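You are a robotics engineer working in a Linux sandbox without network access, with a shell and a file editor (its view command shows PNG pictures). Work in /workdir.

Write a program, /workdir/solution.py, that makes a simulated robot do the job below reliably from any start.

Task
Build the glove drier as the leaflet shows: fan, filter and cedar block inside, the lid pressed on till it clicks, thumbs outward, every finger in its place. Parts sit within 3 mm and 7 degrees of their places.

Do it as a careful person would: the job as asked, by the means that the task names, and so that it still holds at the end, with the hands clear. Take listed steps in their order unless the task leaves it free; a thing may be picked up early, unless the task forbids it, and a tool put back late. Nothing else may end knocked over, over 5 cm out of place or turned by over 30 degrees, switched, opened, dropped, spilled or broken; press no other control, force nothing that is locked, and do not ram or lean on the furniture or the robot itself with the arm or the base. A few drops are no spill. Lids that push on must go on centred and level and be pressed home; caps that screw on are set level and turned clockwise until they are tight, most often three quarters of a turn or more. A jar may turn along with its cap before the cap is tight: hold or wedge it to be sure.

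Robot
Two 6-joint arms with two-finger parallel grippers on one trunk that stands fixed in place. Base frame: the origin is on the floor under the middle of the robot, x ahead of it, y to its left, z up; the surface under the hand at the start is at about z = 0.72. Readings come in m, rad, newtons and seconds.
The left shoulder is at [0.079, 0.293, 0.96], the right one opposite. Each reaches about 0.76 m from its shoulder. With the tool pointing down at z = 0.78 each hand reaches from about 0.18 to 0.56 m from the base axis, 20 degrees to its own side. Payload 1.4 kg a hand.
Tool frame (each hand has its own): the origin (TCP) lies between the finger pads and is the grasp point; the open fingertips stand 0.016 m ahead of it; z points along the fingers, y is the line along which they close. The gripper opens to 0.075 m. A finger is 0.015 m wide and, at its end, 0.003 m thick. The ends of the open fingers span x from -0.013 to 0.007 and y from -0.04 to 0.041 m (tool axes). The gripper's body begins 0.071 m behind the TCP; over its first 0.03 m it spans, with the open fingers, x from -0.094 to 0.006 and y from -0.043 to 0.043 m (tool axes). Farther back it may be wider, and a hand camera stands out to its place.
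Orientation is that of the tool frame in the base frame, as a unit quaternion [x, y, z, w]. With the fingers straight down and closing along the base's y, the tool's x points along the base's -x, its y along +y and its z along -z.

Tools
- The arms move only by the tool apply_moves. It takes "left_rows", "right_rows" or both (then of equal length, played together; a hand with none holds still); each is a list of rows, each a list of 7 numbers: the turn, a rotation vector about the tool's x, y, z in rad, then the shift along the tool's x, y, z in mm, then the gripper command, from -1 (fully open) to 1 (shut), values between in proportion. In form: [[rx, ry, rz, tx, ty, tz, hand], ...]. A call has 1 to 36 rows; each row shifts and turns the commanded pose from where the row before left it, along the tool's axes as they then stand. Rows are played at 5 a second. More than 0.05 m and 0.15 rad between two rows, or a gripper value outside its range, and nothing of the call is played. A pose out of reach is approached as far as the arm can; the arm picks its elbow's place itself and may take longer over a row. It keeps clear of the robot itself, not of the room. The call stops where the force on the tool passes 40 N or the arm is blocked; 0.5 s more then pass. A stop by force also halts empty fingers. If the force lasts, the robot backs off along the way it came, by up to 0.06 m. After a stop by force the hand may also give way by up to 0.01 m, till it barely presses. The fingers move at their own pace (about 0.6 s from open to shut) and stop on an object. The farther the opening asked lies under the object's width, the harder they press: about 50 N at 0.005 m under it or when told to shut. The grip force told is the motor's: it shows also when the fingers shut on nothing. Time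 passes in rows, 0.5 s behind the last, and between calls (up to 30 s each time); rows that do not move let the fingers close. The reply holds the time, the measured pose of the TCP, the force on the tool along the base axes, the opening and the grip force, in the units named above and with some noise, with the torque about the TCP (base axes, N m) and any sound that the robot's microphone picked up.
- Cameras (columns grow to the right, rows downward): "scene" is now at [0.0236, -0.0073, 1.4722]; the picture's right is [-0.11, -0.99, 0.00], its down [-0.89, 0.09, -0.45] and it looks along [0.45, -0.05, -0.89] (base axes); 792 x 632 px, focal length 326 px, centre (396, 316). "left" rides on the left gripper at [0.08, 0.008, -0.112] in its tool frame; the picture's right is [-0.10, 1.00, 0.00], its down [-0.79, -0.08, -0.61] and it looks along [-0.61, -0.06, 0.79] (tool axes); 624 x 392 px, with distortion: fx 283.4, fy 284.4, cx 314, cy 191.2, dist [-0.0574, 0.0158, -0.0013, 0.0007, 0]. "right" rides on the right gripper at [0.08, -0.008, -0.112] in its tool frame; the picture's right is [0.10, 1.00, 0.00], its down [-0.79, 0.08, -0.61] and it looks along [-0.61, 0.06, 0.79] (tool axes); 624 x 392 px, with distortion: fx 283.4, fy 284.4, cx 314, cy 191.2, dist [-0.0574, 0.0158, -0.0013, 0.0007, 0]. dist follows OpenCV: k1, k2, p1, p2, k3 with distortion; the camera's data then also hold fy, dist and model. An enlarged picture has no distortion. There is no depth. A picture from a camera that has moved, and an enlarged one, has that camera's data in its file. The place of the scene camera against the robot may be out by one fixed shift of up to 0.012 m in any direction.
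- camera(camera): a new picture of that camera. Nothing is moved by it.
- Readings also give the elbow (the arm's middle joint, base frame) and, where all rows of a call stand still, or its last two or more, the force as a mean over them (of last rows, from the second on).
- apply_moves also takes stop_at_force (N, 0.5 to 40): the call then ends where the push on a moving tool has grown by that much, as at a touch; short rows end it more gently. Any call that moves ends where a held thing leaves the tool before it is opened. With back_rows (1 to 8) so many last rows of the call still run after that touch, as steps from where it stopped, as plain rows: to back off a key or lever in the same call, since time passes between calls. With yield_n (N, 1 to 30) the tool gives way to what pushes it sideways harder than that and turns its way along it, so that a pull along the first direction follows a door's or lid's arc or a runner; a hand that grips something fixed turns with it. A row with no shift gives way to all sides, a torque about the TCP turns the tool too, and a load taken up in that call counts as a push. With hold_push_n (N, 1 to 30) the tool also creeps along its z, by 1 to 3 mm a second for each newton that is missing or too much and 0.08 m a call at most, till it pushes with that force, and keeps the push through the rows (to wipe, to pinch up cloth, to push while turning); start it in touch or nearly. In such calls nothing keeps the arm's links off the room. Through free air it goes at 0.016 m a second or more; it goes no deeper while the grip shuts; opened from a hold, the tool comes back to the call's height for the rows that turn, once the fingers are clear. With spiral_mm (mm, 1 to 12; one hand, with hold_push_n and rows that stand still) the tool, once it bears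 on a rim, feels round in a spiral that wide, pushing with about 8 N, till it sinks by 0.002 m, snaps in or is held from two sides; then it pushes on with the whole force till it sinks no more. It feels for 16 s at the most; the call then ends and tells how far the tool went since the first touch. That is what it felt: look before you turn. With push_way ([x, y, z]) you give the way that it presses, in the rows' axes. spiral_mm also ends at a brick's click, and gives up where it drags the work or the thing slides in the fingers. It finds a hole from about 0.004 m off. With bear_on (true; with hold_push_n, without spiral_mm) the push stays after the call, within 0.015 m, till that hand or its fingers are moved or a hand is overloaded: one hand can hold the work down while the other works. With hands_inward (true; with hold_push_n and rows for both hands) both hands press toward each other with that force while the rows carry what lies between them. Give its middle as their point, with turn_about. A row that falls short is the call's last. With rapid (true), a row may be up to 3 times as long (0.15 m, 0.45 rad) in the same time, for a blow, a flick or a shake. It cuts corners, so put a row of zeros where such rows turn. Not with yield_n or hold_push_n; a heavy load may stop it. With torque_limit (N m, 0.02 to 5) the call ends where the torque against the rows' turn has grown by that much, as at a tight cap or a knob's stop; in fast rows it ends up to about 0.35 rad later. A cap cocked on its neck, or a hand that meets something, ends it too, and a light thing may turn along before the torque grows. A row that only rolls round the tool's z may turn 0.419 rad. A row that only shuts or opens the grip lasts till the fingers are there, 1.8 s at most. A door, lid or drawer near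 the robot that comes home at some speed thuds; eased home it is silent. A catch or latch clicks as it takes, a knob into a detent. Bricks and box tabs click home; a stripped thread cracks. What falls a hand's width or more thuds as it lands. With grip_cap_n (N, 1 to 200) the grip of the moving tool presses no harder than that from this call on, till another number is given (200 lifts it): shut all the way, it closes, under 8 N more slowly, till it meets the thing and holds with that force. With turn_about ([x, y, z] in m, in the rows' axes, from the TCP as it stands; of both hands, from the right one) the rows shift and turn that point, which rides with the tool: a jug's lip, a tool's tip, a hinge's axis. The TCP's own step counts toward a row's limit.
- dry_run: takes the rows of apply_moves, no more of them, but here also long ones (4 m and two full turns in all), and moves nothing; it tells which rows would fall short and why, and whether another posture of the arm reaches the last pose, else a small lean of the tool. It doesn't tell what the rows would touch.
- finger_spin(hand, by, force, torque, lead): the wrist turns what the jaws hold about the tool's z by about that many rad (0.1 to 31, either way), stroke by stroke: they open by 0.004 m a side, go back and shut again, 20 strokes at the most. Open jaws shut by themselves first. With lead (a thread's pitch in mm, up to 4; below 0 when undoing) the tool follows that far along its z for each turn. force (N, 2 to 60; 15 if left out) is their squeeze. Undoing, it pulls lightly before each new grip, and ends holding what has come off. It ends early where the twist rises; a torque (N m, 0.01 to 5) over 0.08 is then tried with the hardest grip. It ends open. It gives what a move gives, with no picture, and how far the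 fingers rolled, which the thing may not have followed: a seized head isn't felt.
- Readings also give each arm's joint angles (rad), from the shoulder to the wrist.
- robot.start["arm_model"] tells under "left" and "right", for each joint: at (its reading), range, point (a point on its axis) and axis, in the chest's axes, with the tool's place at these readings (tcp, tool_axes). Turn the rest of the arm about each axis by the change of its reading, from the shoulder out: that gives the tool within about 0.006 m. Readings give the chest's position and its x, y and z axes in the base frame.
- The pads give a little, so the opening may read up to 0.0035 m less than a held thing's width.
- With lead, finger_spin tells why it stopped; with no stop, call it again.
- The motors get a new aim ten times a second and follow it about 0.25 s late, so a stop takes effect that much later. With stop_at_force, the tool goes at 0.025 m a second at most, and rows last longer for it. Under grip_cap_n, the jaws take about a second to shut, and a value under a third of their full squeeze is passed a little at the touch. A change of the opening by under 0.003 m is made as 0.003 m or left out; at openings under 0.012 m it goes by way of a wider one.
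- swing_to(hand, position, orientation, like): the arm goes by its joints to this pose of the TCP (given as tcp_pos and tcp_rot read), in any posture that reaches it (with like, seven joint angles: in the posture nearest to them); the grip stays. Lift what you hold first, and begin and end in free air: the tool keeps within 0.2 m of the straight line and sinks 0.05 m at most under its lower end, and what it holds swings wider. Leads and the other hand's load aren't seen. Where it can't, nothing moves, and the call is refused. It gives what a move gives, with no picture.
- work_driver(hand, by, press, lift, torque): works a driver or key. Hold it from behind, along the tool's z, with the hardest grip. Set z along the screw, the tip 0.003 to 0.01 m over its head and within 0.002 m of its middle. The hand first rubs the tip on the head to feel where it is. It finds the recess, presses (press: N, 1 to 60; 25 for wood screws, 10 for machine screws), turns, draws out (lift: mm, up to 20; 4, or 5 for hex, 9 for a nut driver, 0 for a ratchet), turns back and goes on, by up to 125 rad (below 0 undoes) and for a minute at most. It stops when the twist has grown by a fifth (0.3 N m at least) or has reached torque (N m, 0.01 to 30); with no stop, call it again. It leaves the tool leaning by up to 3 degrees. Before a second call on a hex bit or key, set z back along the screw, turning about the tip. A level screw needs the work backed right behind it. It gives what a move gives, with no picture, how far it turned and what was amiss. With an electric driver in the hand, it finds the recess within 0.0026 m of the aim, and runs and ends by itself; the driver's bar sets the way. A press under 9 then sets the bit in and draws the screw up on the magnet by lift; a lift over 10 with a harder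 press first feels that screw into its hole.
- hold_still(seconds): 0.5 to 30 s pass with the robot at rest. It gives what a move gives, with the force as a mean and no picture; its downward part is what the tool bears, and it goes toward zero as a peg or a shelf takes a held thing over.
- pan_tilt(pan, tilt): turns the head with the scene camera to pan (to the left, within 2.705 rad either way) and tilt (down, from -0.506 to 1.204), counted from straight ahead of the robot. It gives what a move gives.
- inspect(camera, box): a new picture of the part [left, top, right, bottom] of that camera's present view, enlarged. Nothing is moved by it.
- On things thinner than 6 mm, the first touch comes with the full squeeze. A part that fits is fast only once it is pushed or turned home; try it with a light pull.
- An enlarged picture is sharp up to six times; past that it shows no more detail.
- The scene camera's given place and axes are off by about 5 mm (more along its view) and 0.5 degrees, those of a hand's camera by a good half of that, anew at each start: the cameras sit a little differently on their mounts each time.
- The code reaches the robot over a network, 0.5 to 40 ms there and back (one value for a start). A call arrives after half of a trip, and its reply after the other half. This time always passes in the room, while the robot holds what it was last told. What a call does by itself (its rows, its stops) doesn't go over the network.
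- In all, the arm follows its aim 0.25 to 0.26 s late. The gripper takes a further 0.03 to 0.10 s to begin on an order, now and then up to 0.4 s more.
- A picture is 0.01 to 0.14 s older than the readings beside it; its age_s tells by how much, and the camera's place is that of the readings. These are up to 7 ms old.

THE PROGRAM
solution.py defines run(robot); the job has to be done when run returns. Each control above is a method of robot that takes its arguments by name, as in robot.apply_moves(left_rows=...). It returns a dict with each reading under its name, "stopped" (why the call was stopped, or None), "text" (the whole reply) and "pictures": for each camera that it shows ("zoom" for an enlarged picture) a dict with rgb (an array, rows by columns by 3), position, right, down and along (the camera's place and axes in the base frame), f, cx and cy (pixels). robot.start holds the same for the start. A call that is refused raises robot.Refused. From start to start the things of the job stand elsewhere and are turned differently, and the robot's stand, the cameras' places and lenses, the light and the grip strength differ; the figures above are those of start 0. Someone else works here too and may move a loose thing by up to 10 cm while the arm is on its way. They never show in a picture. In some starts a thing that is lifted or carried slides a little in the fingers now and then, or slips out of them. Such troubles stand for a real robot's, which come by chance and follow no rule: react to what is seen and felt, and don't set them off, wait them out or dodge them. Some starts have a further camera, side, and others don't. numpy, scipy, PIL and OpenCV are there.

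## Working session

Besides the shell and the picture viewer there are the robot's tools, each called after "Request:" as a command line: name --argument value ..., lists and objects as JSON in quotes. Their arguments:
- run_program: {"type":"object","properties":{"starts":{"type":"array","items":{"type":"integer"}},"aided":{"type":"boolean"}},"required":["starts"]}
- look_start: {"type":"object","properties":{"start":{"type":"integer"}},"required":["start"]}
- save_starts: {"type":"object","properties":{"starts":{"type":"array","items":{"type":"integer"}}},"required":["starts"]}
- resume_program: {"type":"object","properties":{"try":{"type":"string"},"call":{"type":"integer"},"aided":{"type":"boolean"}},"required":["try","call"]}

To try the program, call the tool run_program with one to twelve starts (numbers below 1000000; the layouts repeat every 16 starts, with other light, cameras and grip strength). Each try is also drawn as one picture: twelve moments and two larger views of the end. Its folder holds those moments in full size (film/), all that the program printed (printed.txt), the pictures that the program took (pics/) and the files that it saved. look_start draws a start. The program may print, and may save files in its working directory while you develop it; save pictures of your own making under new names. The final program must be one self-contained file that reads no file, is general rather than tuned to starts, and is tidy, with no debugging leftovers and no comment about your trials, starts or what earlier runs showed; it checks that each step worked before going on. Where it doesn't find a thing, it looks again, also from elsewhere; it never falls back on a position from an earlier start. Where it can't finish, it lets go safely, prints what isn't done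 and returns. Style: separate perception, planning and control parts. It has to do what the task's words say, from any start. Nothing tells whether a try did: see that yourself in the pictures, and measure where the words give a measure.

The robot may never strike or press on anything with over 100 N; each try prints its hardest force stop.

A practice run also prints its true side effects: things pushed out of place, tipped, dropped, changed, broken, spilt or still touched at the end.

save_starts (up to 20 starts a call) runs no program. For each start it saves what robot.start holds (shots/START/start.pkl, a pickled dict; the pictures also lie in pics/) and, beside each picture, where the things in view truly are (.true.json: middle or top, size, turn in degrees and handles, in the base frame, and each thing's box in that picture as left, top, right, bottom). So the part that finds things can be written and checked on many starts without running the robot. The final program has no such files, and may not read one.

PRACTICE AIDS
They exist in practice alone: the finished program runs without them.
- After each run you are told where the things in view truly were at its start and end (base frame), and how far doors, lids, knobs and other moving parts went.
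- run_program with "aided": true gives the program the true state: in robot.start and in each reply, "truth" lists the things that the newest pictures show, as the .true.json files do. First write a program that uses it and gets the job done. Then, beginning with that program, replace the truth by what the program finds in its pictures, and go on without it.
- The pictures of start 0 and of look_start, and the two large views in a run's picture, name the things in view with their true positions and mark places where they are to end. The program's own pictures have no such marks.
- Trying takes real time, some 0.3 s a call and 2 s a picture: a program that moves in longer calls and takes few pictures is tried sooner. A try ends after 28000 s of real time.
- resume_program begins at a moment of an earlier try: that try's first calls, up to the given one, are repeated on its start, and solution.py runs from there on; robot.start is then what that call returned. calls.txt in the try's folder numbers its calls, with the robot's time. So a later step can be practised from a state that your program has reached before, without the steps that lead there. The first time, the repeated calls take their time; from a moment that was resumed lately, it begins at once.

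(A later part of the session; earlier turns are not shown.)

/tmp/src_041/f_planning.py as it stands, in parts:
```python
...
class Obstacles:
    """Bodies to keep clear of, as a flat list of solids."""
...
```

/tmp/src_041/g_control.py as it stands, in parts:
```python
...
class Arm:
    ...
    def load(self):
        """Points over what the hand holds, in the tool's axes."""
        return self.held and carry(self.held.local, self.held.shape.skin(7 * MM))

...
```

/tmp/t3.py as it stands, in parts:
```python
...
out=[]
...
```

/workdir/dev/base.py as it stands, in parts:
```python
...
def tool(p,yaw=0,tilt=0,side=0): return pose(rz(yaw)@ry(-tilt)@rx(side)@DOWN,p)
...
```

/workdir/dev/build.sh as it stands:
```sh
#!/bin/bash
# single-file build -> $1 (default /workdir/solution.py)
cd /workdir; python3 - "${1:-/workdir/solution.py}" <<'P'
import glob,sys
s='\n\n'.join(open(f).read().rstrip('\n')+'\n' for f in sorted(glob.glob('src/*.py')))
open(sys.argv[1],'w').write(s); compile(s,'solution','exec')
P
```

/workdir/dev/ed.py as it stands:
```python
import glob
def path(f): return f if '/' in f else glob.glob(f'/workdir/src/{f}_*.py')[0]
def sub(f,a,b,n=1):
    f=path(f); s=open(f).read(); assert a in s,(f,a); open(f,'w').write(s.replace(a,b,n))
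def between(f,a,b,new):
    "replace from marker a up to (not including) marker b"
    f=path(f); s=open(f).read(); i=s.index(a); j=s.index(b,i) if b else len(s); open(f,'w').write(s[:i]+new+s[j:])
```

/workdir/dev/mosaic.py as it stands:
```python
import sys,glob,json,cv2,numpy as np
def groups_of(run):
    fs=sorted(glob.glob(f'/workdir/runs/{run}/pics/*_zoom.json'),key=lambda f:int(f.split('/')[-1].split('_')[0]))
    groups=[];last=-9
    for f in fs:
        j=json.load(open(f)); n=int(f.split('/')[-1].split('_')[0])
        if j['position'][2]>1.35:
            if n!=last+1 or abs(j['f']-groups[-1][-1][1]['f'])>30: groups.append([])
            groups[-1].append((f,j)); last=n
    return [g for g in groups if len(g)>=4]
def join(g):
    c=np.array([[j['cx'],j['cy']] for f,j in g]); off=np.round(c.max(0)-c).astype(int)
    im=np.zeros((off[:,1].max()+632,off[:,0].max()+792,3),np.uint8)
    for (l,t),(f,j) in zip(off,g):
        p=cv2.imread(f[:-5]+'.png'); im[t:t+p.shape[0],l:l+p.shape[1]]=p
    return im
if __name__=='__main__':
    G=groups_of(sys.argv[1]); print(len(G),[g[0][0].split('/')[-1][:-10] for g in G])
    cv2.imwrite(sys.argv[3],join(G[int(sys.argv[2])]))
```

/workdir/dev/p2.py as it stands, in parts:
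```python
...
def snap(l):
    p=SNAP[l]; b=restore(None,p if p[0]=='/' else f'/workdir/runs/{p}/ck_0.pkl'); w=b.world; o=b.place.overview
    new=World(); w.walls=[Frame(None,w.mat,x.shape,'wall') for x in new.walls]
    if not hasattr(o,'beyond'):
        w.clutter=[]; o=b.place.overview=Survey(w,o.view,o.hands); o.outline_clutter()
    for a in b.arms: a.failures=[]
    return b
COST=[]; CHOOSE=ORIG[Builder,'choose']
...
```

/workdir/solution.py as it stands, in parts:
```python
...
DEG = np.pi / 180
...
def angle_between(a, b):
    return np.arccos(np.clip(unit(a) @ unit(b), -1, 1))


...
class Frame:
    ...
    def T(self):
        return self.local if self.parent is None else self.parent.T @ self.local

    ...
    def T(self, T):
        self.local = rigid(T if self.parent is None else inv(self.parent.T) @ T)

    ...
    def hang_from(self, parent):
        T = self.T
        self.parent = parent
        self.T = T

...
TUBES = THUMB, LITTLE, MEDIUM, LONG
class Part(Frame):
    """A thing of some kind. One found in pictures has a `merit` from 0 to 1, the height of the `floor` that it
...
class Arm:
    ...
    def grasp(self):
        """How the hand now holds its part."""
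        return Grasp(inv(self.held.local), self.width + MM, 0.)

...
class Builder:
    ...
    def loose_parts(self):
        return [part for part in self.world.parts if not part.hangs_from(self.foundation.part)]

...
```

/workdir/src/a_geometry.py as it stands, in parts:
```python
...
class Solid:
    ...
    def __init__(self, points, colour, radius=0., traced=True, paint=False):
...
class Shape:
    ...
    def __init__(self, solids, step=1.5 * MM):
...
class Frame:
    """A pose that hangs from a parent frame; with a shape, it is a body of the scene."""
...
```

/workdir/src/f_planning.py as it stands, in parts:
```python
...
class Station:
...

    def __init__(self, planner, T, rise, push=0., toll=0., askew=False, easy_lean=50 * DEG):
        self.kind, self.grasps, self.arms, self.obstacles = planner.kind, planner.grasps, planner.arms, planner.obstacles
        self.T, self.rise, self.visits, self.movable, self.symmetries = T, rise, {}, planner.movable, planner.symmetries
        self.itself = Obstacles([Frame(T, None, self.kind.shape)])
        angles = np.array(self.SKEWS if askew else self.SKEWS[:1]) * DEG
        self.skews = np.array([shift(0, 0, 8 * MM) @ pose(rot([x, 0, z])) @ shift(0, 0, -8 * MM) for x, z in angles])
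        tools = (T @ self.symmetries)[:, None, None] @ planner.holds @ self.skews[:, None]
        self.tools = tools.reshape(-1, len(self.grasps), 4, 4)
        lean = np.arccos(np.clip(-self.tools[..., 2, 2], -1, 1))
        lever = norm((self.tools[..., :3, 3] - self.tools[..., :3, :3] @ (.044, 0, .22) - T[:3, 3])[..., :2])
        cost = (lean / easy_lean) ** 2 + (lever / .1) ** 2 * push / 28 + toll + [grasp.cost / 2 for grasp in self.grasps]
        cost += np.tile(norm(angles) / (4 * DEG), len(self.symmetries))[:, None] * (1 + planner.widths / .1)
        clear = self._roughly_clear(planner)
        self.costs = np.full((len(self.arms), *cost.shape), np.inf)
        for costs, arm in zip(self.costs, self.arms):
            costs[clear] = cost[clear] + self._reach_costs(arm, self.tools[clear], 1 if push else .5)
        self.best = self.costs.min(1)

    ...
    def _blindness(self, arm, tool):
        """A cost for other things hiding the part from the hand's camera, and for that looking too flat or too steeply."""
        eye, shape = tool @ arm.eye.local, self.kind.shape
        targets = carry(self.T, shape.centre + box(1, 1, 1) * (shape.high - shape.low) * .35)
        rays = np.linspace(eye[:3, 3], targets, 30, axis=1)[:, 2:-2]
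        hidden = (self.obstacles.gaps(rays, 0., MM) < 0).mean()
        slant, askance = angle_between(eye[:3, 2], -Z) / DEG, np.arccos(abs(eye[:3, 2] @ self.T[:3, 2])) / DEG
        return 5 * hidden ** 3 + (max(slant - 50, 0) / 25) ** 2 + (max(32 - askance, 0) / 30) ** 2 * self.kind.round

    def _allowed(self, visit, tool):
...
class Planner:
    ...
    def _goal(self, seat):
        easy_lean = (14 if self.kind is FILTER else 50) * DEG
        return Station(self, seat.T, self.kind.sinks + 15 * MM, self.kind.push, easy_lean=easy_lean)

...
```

View /tmp/m.jpg

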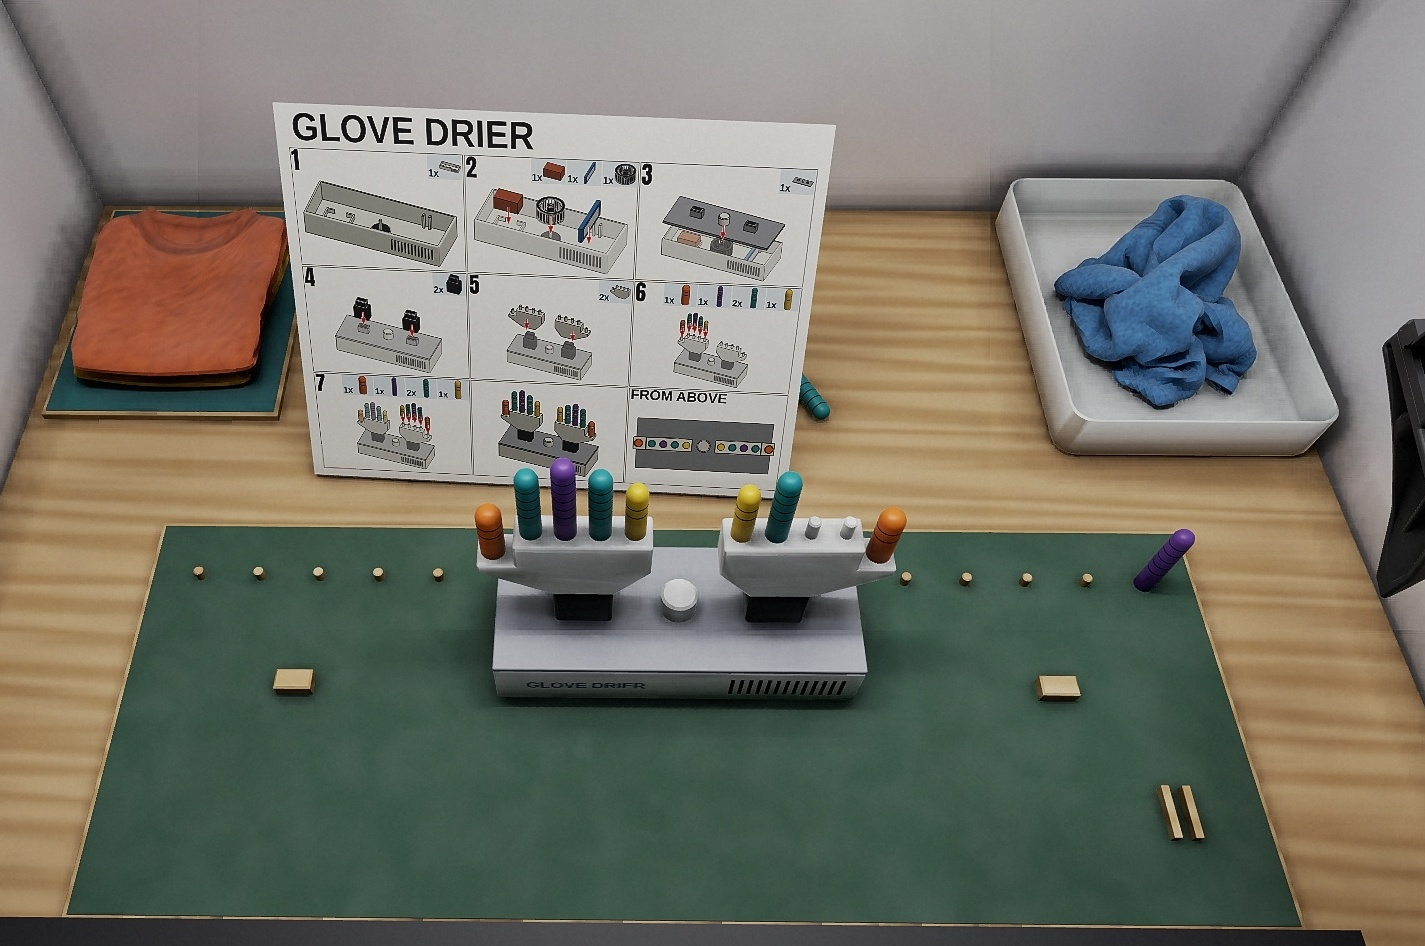

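```bash
cd /workdir; python3 dev/mosaic.py 042_start172 -1 /tmp/m.jpg; python3 dev/mosaic.py 042_start188 -1 /tmp/m.jpg; cat dev/v.py; sed -n 113,121p src/e3_looks.py; python3 - <<'P'
import glob,json
fs=sorted(glob.glob('/workdir/runs/042_start172/pics/*_zoom.json'),key=lambda f:int(f.split('/')[-1].split('_')[0]))
for f in fs:
    n=int(f.split('/')[-1].split('_')[0]); j=json.load(open(f))
    if 1190<n<1420 and j['position'][2]<1.35 and j['f']<400: print(n,[round(v,2) for v in j['position']],end='; ')
P
```

```text
29 ['006', '085', '133', '180', '218', '281', '365', '427', '495', '555', '609', '660', '720', '776', '840', '894', '941', '998', '1048', '1096', '1210', '1309', '1429', '1474', '1519', '1569', '1620', '1696', '1755']
28 ['006', '079', '128', '147', '193', '244', '331', '413', '473', '536', '593', '649', '700', '759', '814', '937', '1080', '1145', '1196', '1246', '1299', '1353', '1407', '1463', '1515', '1560', '1614', '1666']
import sys,cv2,numpy as np
# v.py out.jpg width cols files...
fs=sys.argv[4:]; W=int(sys.argv[2]); cols=int(sys.argv[3]); ims=[]
for f in fs:
    im=cv2.imread(f); k=W/cols/im.shape[1]; im=cv2.resize(im,None,fx=k,fy=k,interpolation=cv2.INTER_AREA); cv2.putText(im,f.split('/')[-1][:-4],(3,14),0,.5,(0,255,255),1); ims.append(im)
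H=max(i.shape[0] for i in ims); w=max(i.shape[1] for i in ims); ims=[np.pad(i,((0,H-i.shape[0]),(0,w-i.shape[1]),(0,0))) for i in ims]; ims+=[ims[0]*0]*(-len(ims)%cols)
cv2.imwrite(sys.argv[1],np.vstack([np.hstack(ims[k:k+cols]) for k in range(0,len(ims),cols)]))
            check_ends(part, sights[1:])
    found = np.array([Outline(*sight, 160).agreement(1.3 * np.sqrt(sight[0].f / wide.f)) for sight in sights[:2]])
    counts = found[..., 1].sum(0)
    shares = found.prod(-1).sum(0) / np.maximum(counts, 1)
    if shares @ counts > .5 * counts.sum():
        arm.model.learn(arm.tool.T, covariance[:6, :6])
    arm.tool.T = arm.model.pose(arm.q)
    return dict(zip(traced, zip(shares, counts)))
1198 [0.32, 0.34, 0.9]; 1205 [0.35, 0.36, 0.92]; 1225 [0.34, 0.35, 0.92]; 1229 [0.33, 0.35, 0.91]; 1236 [0.32, 0.34, 0.91]; 1240 [0.35, -0.11, 0.92]; 1247 [0.35, -0.11, 0.91]; 1254 [0.35, -0.11, 0.88]; 1260 [0.35, -0.11, 0.9]; 1295 [0.33, 0.35, 0.9]; 1304 [0.34, 0.36, 0.92]; 1326 [0.34, 0.35, 0.92]; 1330 [0.33, 0.35, 0.91]; 1337 [0.32, 0.34, 0.91]; 1341 [0.33, -0.15, 0.92]; 1346 [0.34, -0.15, 0.91]; 1356 [0.33, -0.15, 0.9]; 1360 [0.33, -0.14, 0.91]; 1368 [0.33, -0.14, 0.91]; 1382 [0.34, -0.14, 0.88]; 1388 [0.34, -0.14, 0.9]; 1416 [0.32, 0.34, 0.9]; 
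```

```bash
cd /workdir/runs/042_start172/pics; ls 12[4-6]*.png 13[4-9]*.png | tr '\n' ' '; python3 /workdir/dev/v.py /tmp/a.jpg 1500 3 1247_zoom.png 1248_zoom.png 1249_zoom.png 1254_zoom.png 1255_zoom.png 1256_zoom.png 1260_zoom.png 1261_zoom.png 1262_zoom.png
```

```text
1240_zoom.png 1241_zoom.png 1242_zoom.png 1247_zoom.png 1248_zoom.png 1249_zoom.png 1254_zoom.png 1255_zoom.png 1256_zoom.png 1260_zoom.png 1261_zoom.png 1262_zoom.png 1341_zoom.png 1342_zoom.png 1343_zoom.png 1346_zoom.png 1347_zoom.png 1348_zoom.png 134_zoom.png 1356_zoom.png 1357_zoom.png 1358_zoom.png 135_zoom.png 1360_zoom.png 1361_zoom.png 1362_zoom.png 1368_zoom.png 1369_zoom.png 136_zoom.png 1370_zoom.png 137_zoom.png 1382_zoom.png 1383_zoom.png 1384_zoom.png 1388_zoom.png 1389_zoom.png 138_zoom.png 1390_zoom.png 
```

View /tmp/a.jpg

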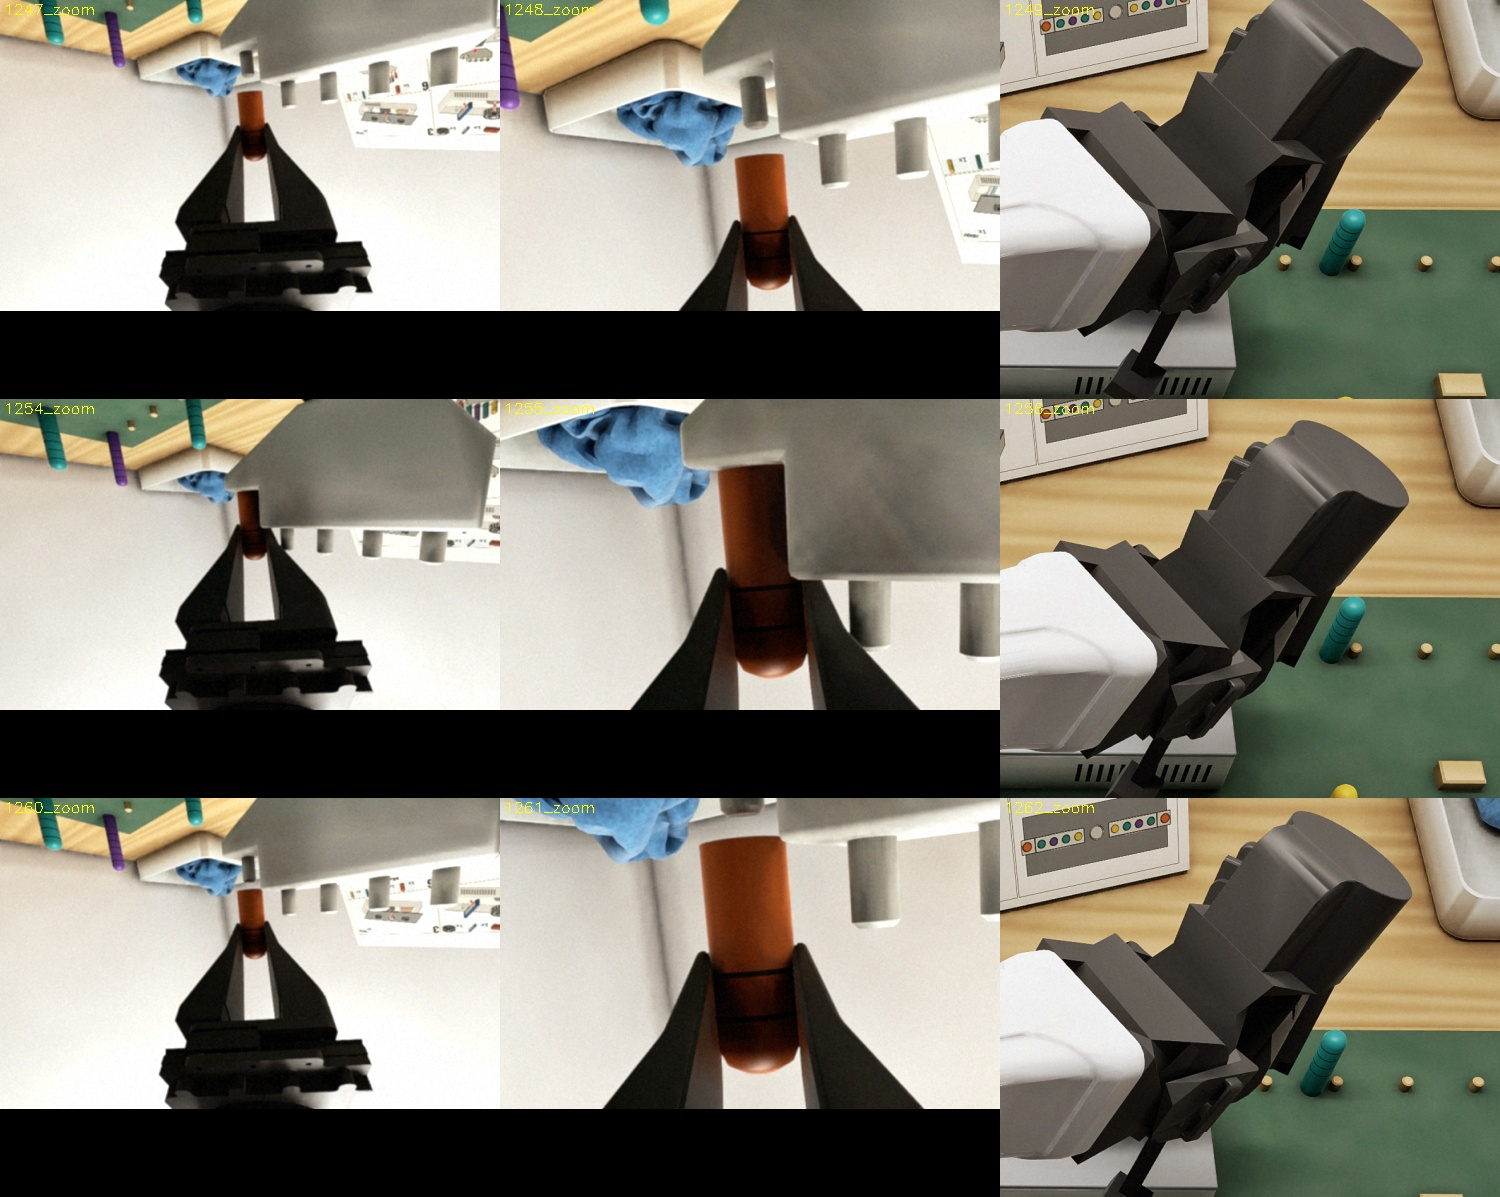

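```bash
cd /workdir; cat dev/pall.sh; cat dev/p2.py; sed -n 1,40p dev/p3.py; cat dev/mk.sh
```

```text
#!/bin/bash
cd /workdir; echo "$@" | tr ' ' '\n' | xargs -P2 -I{} sh -c 'OMP_NUM_THREADS=1 timeout 1500 python dev/p2.py {} > /tmp/p2_{}.txt 2>&1'; for l in "$@"; do tail -14 /tmp/p2_$l.txt | cut -c1-220; done
# offline: plan the whole job on snapshots.  p2.py [starts...]
import sys; sys.path.insert(0,'/workdir/dev')
from shim import *
SNAP={0:'022_start0',2:'027_start2',4:'027_start4',3:'027_start3'}
SNAP.update({s%16:f'028_start{s}' for s in (33,35,37,38,39,40,41,42,43,44,45,47)})
for d in sorted(glob.glob('/workdir/snaps/*.pkl')): SNAP[int(os.path.basename(d)[:-4])]=d
def allows(arm,q,o=0): return Obstacles([Frame(shape=TRUNK)]).arm_gaps(arm,q,.04,.1).min()>-.003
Arm.allows=allows
def snap(l):
    p=SNAP[l]; b=restore(None,p if p[0]=='/' else f'/workdir/runs/{p}/ck_0.pkl'); w=b.world; o=b.place.overview
    new=World(); w.walls=[Frame(None,w.mat,x.shape,'wall') for x in new.walls]
    if not hasattr(o,'beyond'):
        w.clutter=[]; o=b.place.overview=Survey(w,o.view,o.hands); o.outline_clutter()
    for a in b.arms: a.failures=[]
    return b
COST=[]; CHOOSE=ORIG[Builder,'choose']
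@wrap(Planner,'transfer')
def _(old,*a): r=old(*a); COST.append(r[0]); return r
def job(l,verbose=False):
    b=snap(l); w=b.world; out=[]; t0=time.time(); tot=0
    for seat in b.steps:
        desc=[]
        for go in range(14):
            parts=[p for p in b.loose_parts() if p.kind is seat.kind]
            if not parts: desc.append('MISSING'); break
            if go==0: where=' / '.join(f'{r1(p.middle)} up{r1(p.T[2,:3],1)}' for p in parts[:2])
            COST.clear()
            try: part,leg=CHOOSE(b,seat)
            except Trouble as t: desc.append(str(t)); part=parts[0]; break
            g=leg[0].grasp; desc.append(f'{min(COST):.1f}'+('' if part.kind is seat.kind else ' '+part.name)+f' {leg[0].arm.name[0]}{g.width*1e3:.0f}'+'*'*(g not in part.kind.grasps)+'~'*int(leg[0].skew.trace()<3.999)+('' if leg[1] is None else '>'+'XYZ'[np.abs(leg[1][2,:3]).argmax()]))
            if leg[1] is None: break
            part.T=leg[1]; tot+=1
        if not parts: part=Part(seat.kind,seat.T); w.parts.append(part)
        part.T=seat.T; part.hang_from(seat.holder.part); seat.part=part
        if verbose or len(desc)>1 or not parts or min(COST)>7 or '*' in desc[0]: out.append(f'   {seat.name} {where} {" | ".join(desc)}')
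    print(f'L{l} stops {tot} cpu {time.time()-t0:.0f}'); print('\n'.join(out),flush=True)
if __name__=='__main__':
    for l in map(int,sys.argv[1:]): job(l)
# why can't a part be taken?  p3.py layout x y (mm)
import sys; sys.path.insert(0,'/workdir/dev')
from p2 import *
from collections import Counter
def why(b,x,y,alone=True):
    w=b.world; part=min(w.parts,key=lambda p:norm(p.middle[:2]-(x/1e3,y/1e3)))
    if alone: w.parts=[p for p in w.parts if p is part or p.kind.large]
    old=Station._roughly_clear; Station._roughly_clear=lambda s,p:s.tools[...,2,2]<-.3
    pl=Planner(w,part,b.arms,part.kind.all_grasps); st=pl.start(); Station._roughly_clear=old
    print(part.name,r1(part.middle),'X',r1(part.T[:3,0],1),'Z',r1(part.T[:3,2],1),'finite',np.isfinite(st.costs).sum((1,2)),'of',st.costs[0].size)
    obs={f'{o.name}':Obstacles([o]) for i,o in enumerate(w.in_the_way(but=part))}; rows=[]
    for a,s,g in np.argwhere(np.isfinite(st.costs)):
        arm=b.arms[a]; q=arm.model.readings(np.array([backed_off(st.tools[s,g],1,h) for h in (0,.025)])); op=pl.grasps[g].width+.005
        if pl.obstacles.arm_gaps(arm,q,op,.0).min()<-.012: continue
        gaps={n:o.arm_gaps(arm,q,op,.02).min() for n,o in obs.items()}; gaps['self']=st.itself.arm_gaps(arm,q[:1],op+.008,.02).min()+.001; n=min(gaps,key=gaps.get)
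        rows.append((gaps[n],n,st.costs[a,s,g],a,g,st.tools[s,g],q[0],s%9))
    print(Counter(r[1] if r[0]<0 else 'free' for r in rows))
    for r in sorted(rows,key=lambda r:-r[0])[:8:2]+sorted([r for r in rows if r[7]==0],key=lambda r:-r[0])[:4:2]: print(f'  {r[0]*1e3:.1f}',r[1],f'{r[2]:.1f}',r[3],r[4],'skew',r[7],'z',r1(r[5][:3,2],1),'p',r1(r[5][:3,3]),r1(r[6],1))
if __name__=='__main__':
    a=sys.argv[1:]
    for k in range(0,len(a),3): why(snap(int(a[k])),float(a[k+1]),float(a[k+2]))
#!/bin/bash
# dev solution: mk.sh "resume=...,stop=..."
printf "import sys; sys.path.insert(0,'/workdir/dev')\nfrom shim import *\ndef run(robot): main(robot,$1)\n" > /workdir/solution.py
```

```bash
cd /workdir; cat > dev/p4.py <<'P'
import sys; sys.path.insert(0,'/workdir/dev')
from p2 import *
def job4(l):
    b=snap(l); w=b.world; out=[]; tot=0
    for seat in b.steps:
        n=0
        for go in range(14):
            parts=[p for p in b.loose_parts() if p.kind is seat.kind]
            if not parts: part=Part(seat.kind,seat.T); w.parts.append(part); out.append('MISSING '+seat.name); break
            COST.clear()
            try: part,leg=CHOOSE(b,seat)
            except Trouble as t: out.append(str(t)); part=parts[0]; break
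            if leg[1] is None:
                v=leg[2]; tool=seat.T@v.symmetry@v.grasp.T; sl=angle_between((tool@v.arm.eye.local)[:3,2],-Z)/DEG
                across=v.arm.side*(seat.T[1,3]-b.foundation.part.T[1,3])<-.01
                if sl>66: out.append(f'{seat.name}:{v.arm.name[0]}{"X"*int(across)} s{sl:.0f} c{min(COST):.1f}')
                break
            part.T=leg[1]; tot+=1
        part.T=seat.T; part.hang_from(seat.holder.part); seat.part=part
    print(f'L{l} x{b.foundation.part.T[0,3]:.2f} stops {tot}','; '.join(out),flush=True)
for l in map(int,sys.argv[1:]): job4(l)
P
(OMP_NUM_THREADS=1 timeout 560 python3 dev/p4.py 12 7 11 3 0 1 2 4 > /tmp/o0 2>&1 & OMP_NUM_THREADS=1 timeout 560 python3 dev/p4.py 15 6 5 8 9 10 13 14 > /tmp/o1 2>&1; wait); cat /tmp/o0 /tmp/o1; cmp solution.py /tmp/solution_041.py
```

```text
L12 x0.47 stops 4 cedar block:rX s68 c4.2; right palm:r s90 c7.3; left little finger:l s68 c2.4; left ring finger:l s68 c2.9; left middle finger:l s68 c3.5; right thumb:lX s97 c8.3
L7 x0.46 stops 4 cedar block:rX s68 c5.0; left thumb:rX s75 c5.8; left index finger:rX s75 c4.7
L11 x0.48 stops 3 cedar block:rX s68 c4.0; fan:l s68 c2.2; left little finger:rX s68 c2.5
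L15 x0.47 stops 5 cedar block:l s68 c4.8; right palm:r s90 c7.3; left index finger:rX s75 c4.4; right ring finger:r s68 c2.6
L6 x0.47 stops 2 cedar block:rX s68 c6.2; left palm:l s67 c2.8
```

```bash
cd /workdir; python3 - <<'P'
import sys; sys.path.insert(0,'dev')
from ed import *
sub('f',"""    def __init__(self, planner, T, rise, push=0., toll=0., askew=False, easy_lean=50 * DEG):
""","""    def __init__(self, planner, T, rise, push=0., toll=0., askew=False, easy_lean=50 * DEG, seated=False):
""")
sub('f',"""        self.itself = Obstacles([Frame(T, None, self.kind.shape)])
""","""        self.itself, self.seated = Obstacles([Frame(T, None, self.kind.shape)]), seated
""")
sub('f',"""        return 5 * hidden ** 3 + (max(slant - 50, 0) / 25) ** 2 + (max(32 - askance, 0) / 30) ** 2 * self.kind.round
""","""        flat = (max(slant - 50, 0) / 25) ** 2 + (max(slant - 70, 0) / 6) ** 2 * self.seated   # it would see little of the drier
        return 5 * hidden ** 3 + flat + (max(32 - askance, 0) / 30) ** 2 * self.kind.round
""")
sub('f',"""self.kind.push, easy_lean=easy_lean)""","""self.kind.push, easy_lean=easy_lean, seated=True)""")
s=open('dev/p4.py').read().replace("part.T=leg[1]; tot+=1","part.T=leg[1]; tot+=1; out.append(f'[{part.name} {min(COST):.1f}]')")
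open('dev/p4.py','w').write(s)
P
(OMP_NUM_THREADS=1 timeout 570 python3 dev/p4.py 12 7 > /tmp/o0 2>&1 & OMP_NUM_THREADS=1 timeout 570 python3 dev/p4.py 15 3 > /tmp/o1 2>&1; wait); cat /tmp/o0 /tmp/o1
```

```text
L12 x0.47 stops 6 [little finger 6.7]; [medium finger 8.2]; [thumb 15.7]; cedar block:rX s68 c4.2; [palm 22.2]; [palm 8.1]; left little finger:l s68 c2.4; left ring finger:l s68 c2.9; left middle finger:l s68 c3.5; [thumb 9.1]
L7 x0.46 stops 5 [little finger 7.5]; [medium finger 14.9]; cedar block:rX s68 c5.0; [thumb 3.3]; left index finger:rX s75 c5.5; [thumb 13.9]; [medium finger 11.0]
L15 x0.47 stops 6 [thumb 4.9]; [little finger 5.9]; cedar block:l s68 c4.8; [palm 18.4]; [palm 8.9]; left index finger:rX s75 c5.2; [thumb 12.4]; right ring finger:r s68 c2.6; [medium finger 13.0]
```

```bash
cd /workdir; python3 - <<'P'
import sys; sys.path.insert(0,'dev')
from ed import *
sub('f',"easy_lean=50 * DEG, seated=False):","easy_lean=50 * DEG, on_peg=False):")
sub('f',"self.itself, self.seated = Obstacles([Frame(T, None, self.kind.shape)]), seated","self.itself, self.on_peg = Obstacles([Frame(T, None, self.kind.shape)]), on_peg")
sub('f',"* self.seated   # it would see little of the drier","* self.on_peg   # a pale peg is lost against the wall")
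sub('f',"easy_lean=easy_lean, seated=True)","easy_lean=easy_lean, on_peg=self.kind in TUBES)")
P
grep -n "^TUBES" src/*.py; awk 'length>132{print FILENAME": "FNR": "length}' src/*.py; dev/build.sh /tmp/solution_043.py; diff /tmp/solution_041.py /tmp/solution_043.py; cp /tmp/solution_043.py solution.py; python3 -c "import solution"; rm -rf runs/03[0-7]_start*/pics; df -h . | tail -1
```

```text
src/b_models.py:229:TUBES = THUMB, LITTLE, MEDIUM, LONG
1895c1895
<     def __init__(self, planner, T, rise, push=0., toll=0., askew=False, easy_lean=50 * DEG):
---
>     def __init__(self, planner, T, rise, push=0., toll=0., askew=False, easy_lean=50 * DEG, on_peg=False):
1898c1898
<         self.itself = Obstacles([Frame(T, None, self.kind.shape)])
---
>         self.itself, self.on_peg = Obstacles([Frame(T, None, self.kind.shape)]), on_peg
1976c1976,1977
<         return 5 * hidden ** 3 + (max(slant - 50, 0) / 25) ** 2 + (max(32 - askance, 0) / 30) ** 2 * self.kind.round
---
>         flat = (max(slant - 50, 0) / 25) ** 2 + (max(slant - 70, 0) / 6) ** 2 * self.on_peg   # a pale peg is lost against the wall
>         return 5 * hidden ** 3 + flat + (max(32 - askance, 0) / 30) ** 2 * self.kind.round
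2076c2077
<         return Station(self, seat.T, self.kind.sinks + 15 * MM, self.kind.push, easy_lean=easy_lean)
---
>         return Station(self, seat.T, self.kind.sinks + 15 * MM, self.kind.push, easy_lean=easy_lean, on_peg=self.kind in TUBES)
/dev/vda        252G   48G   35G  58% /
```

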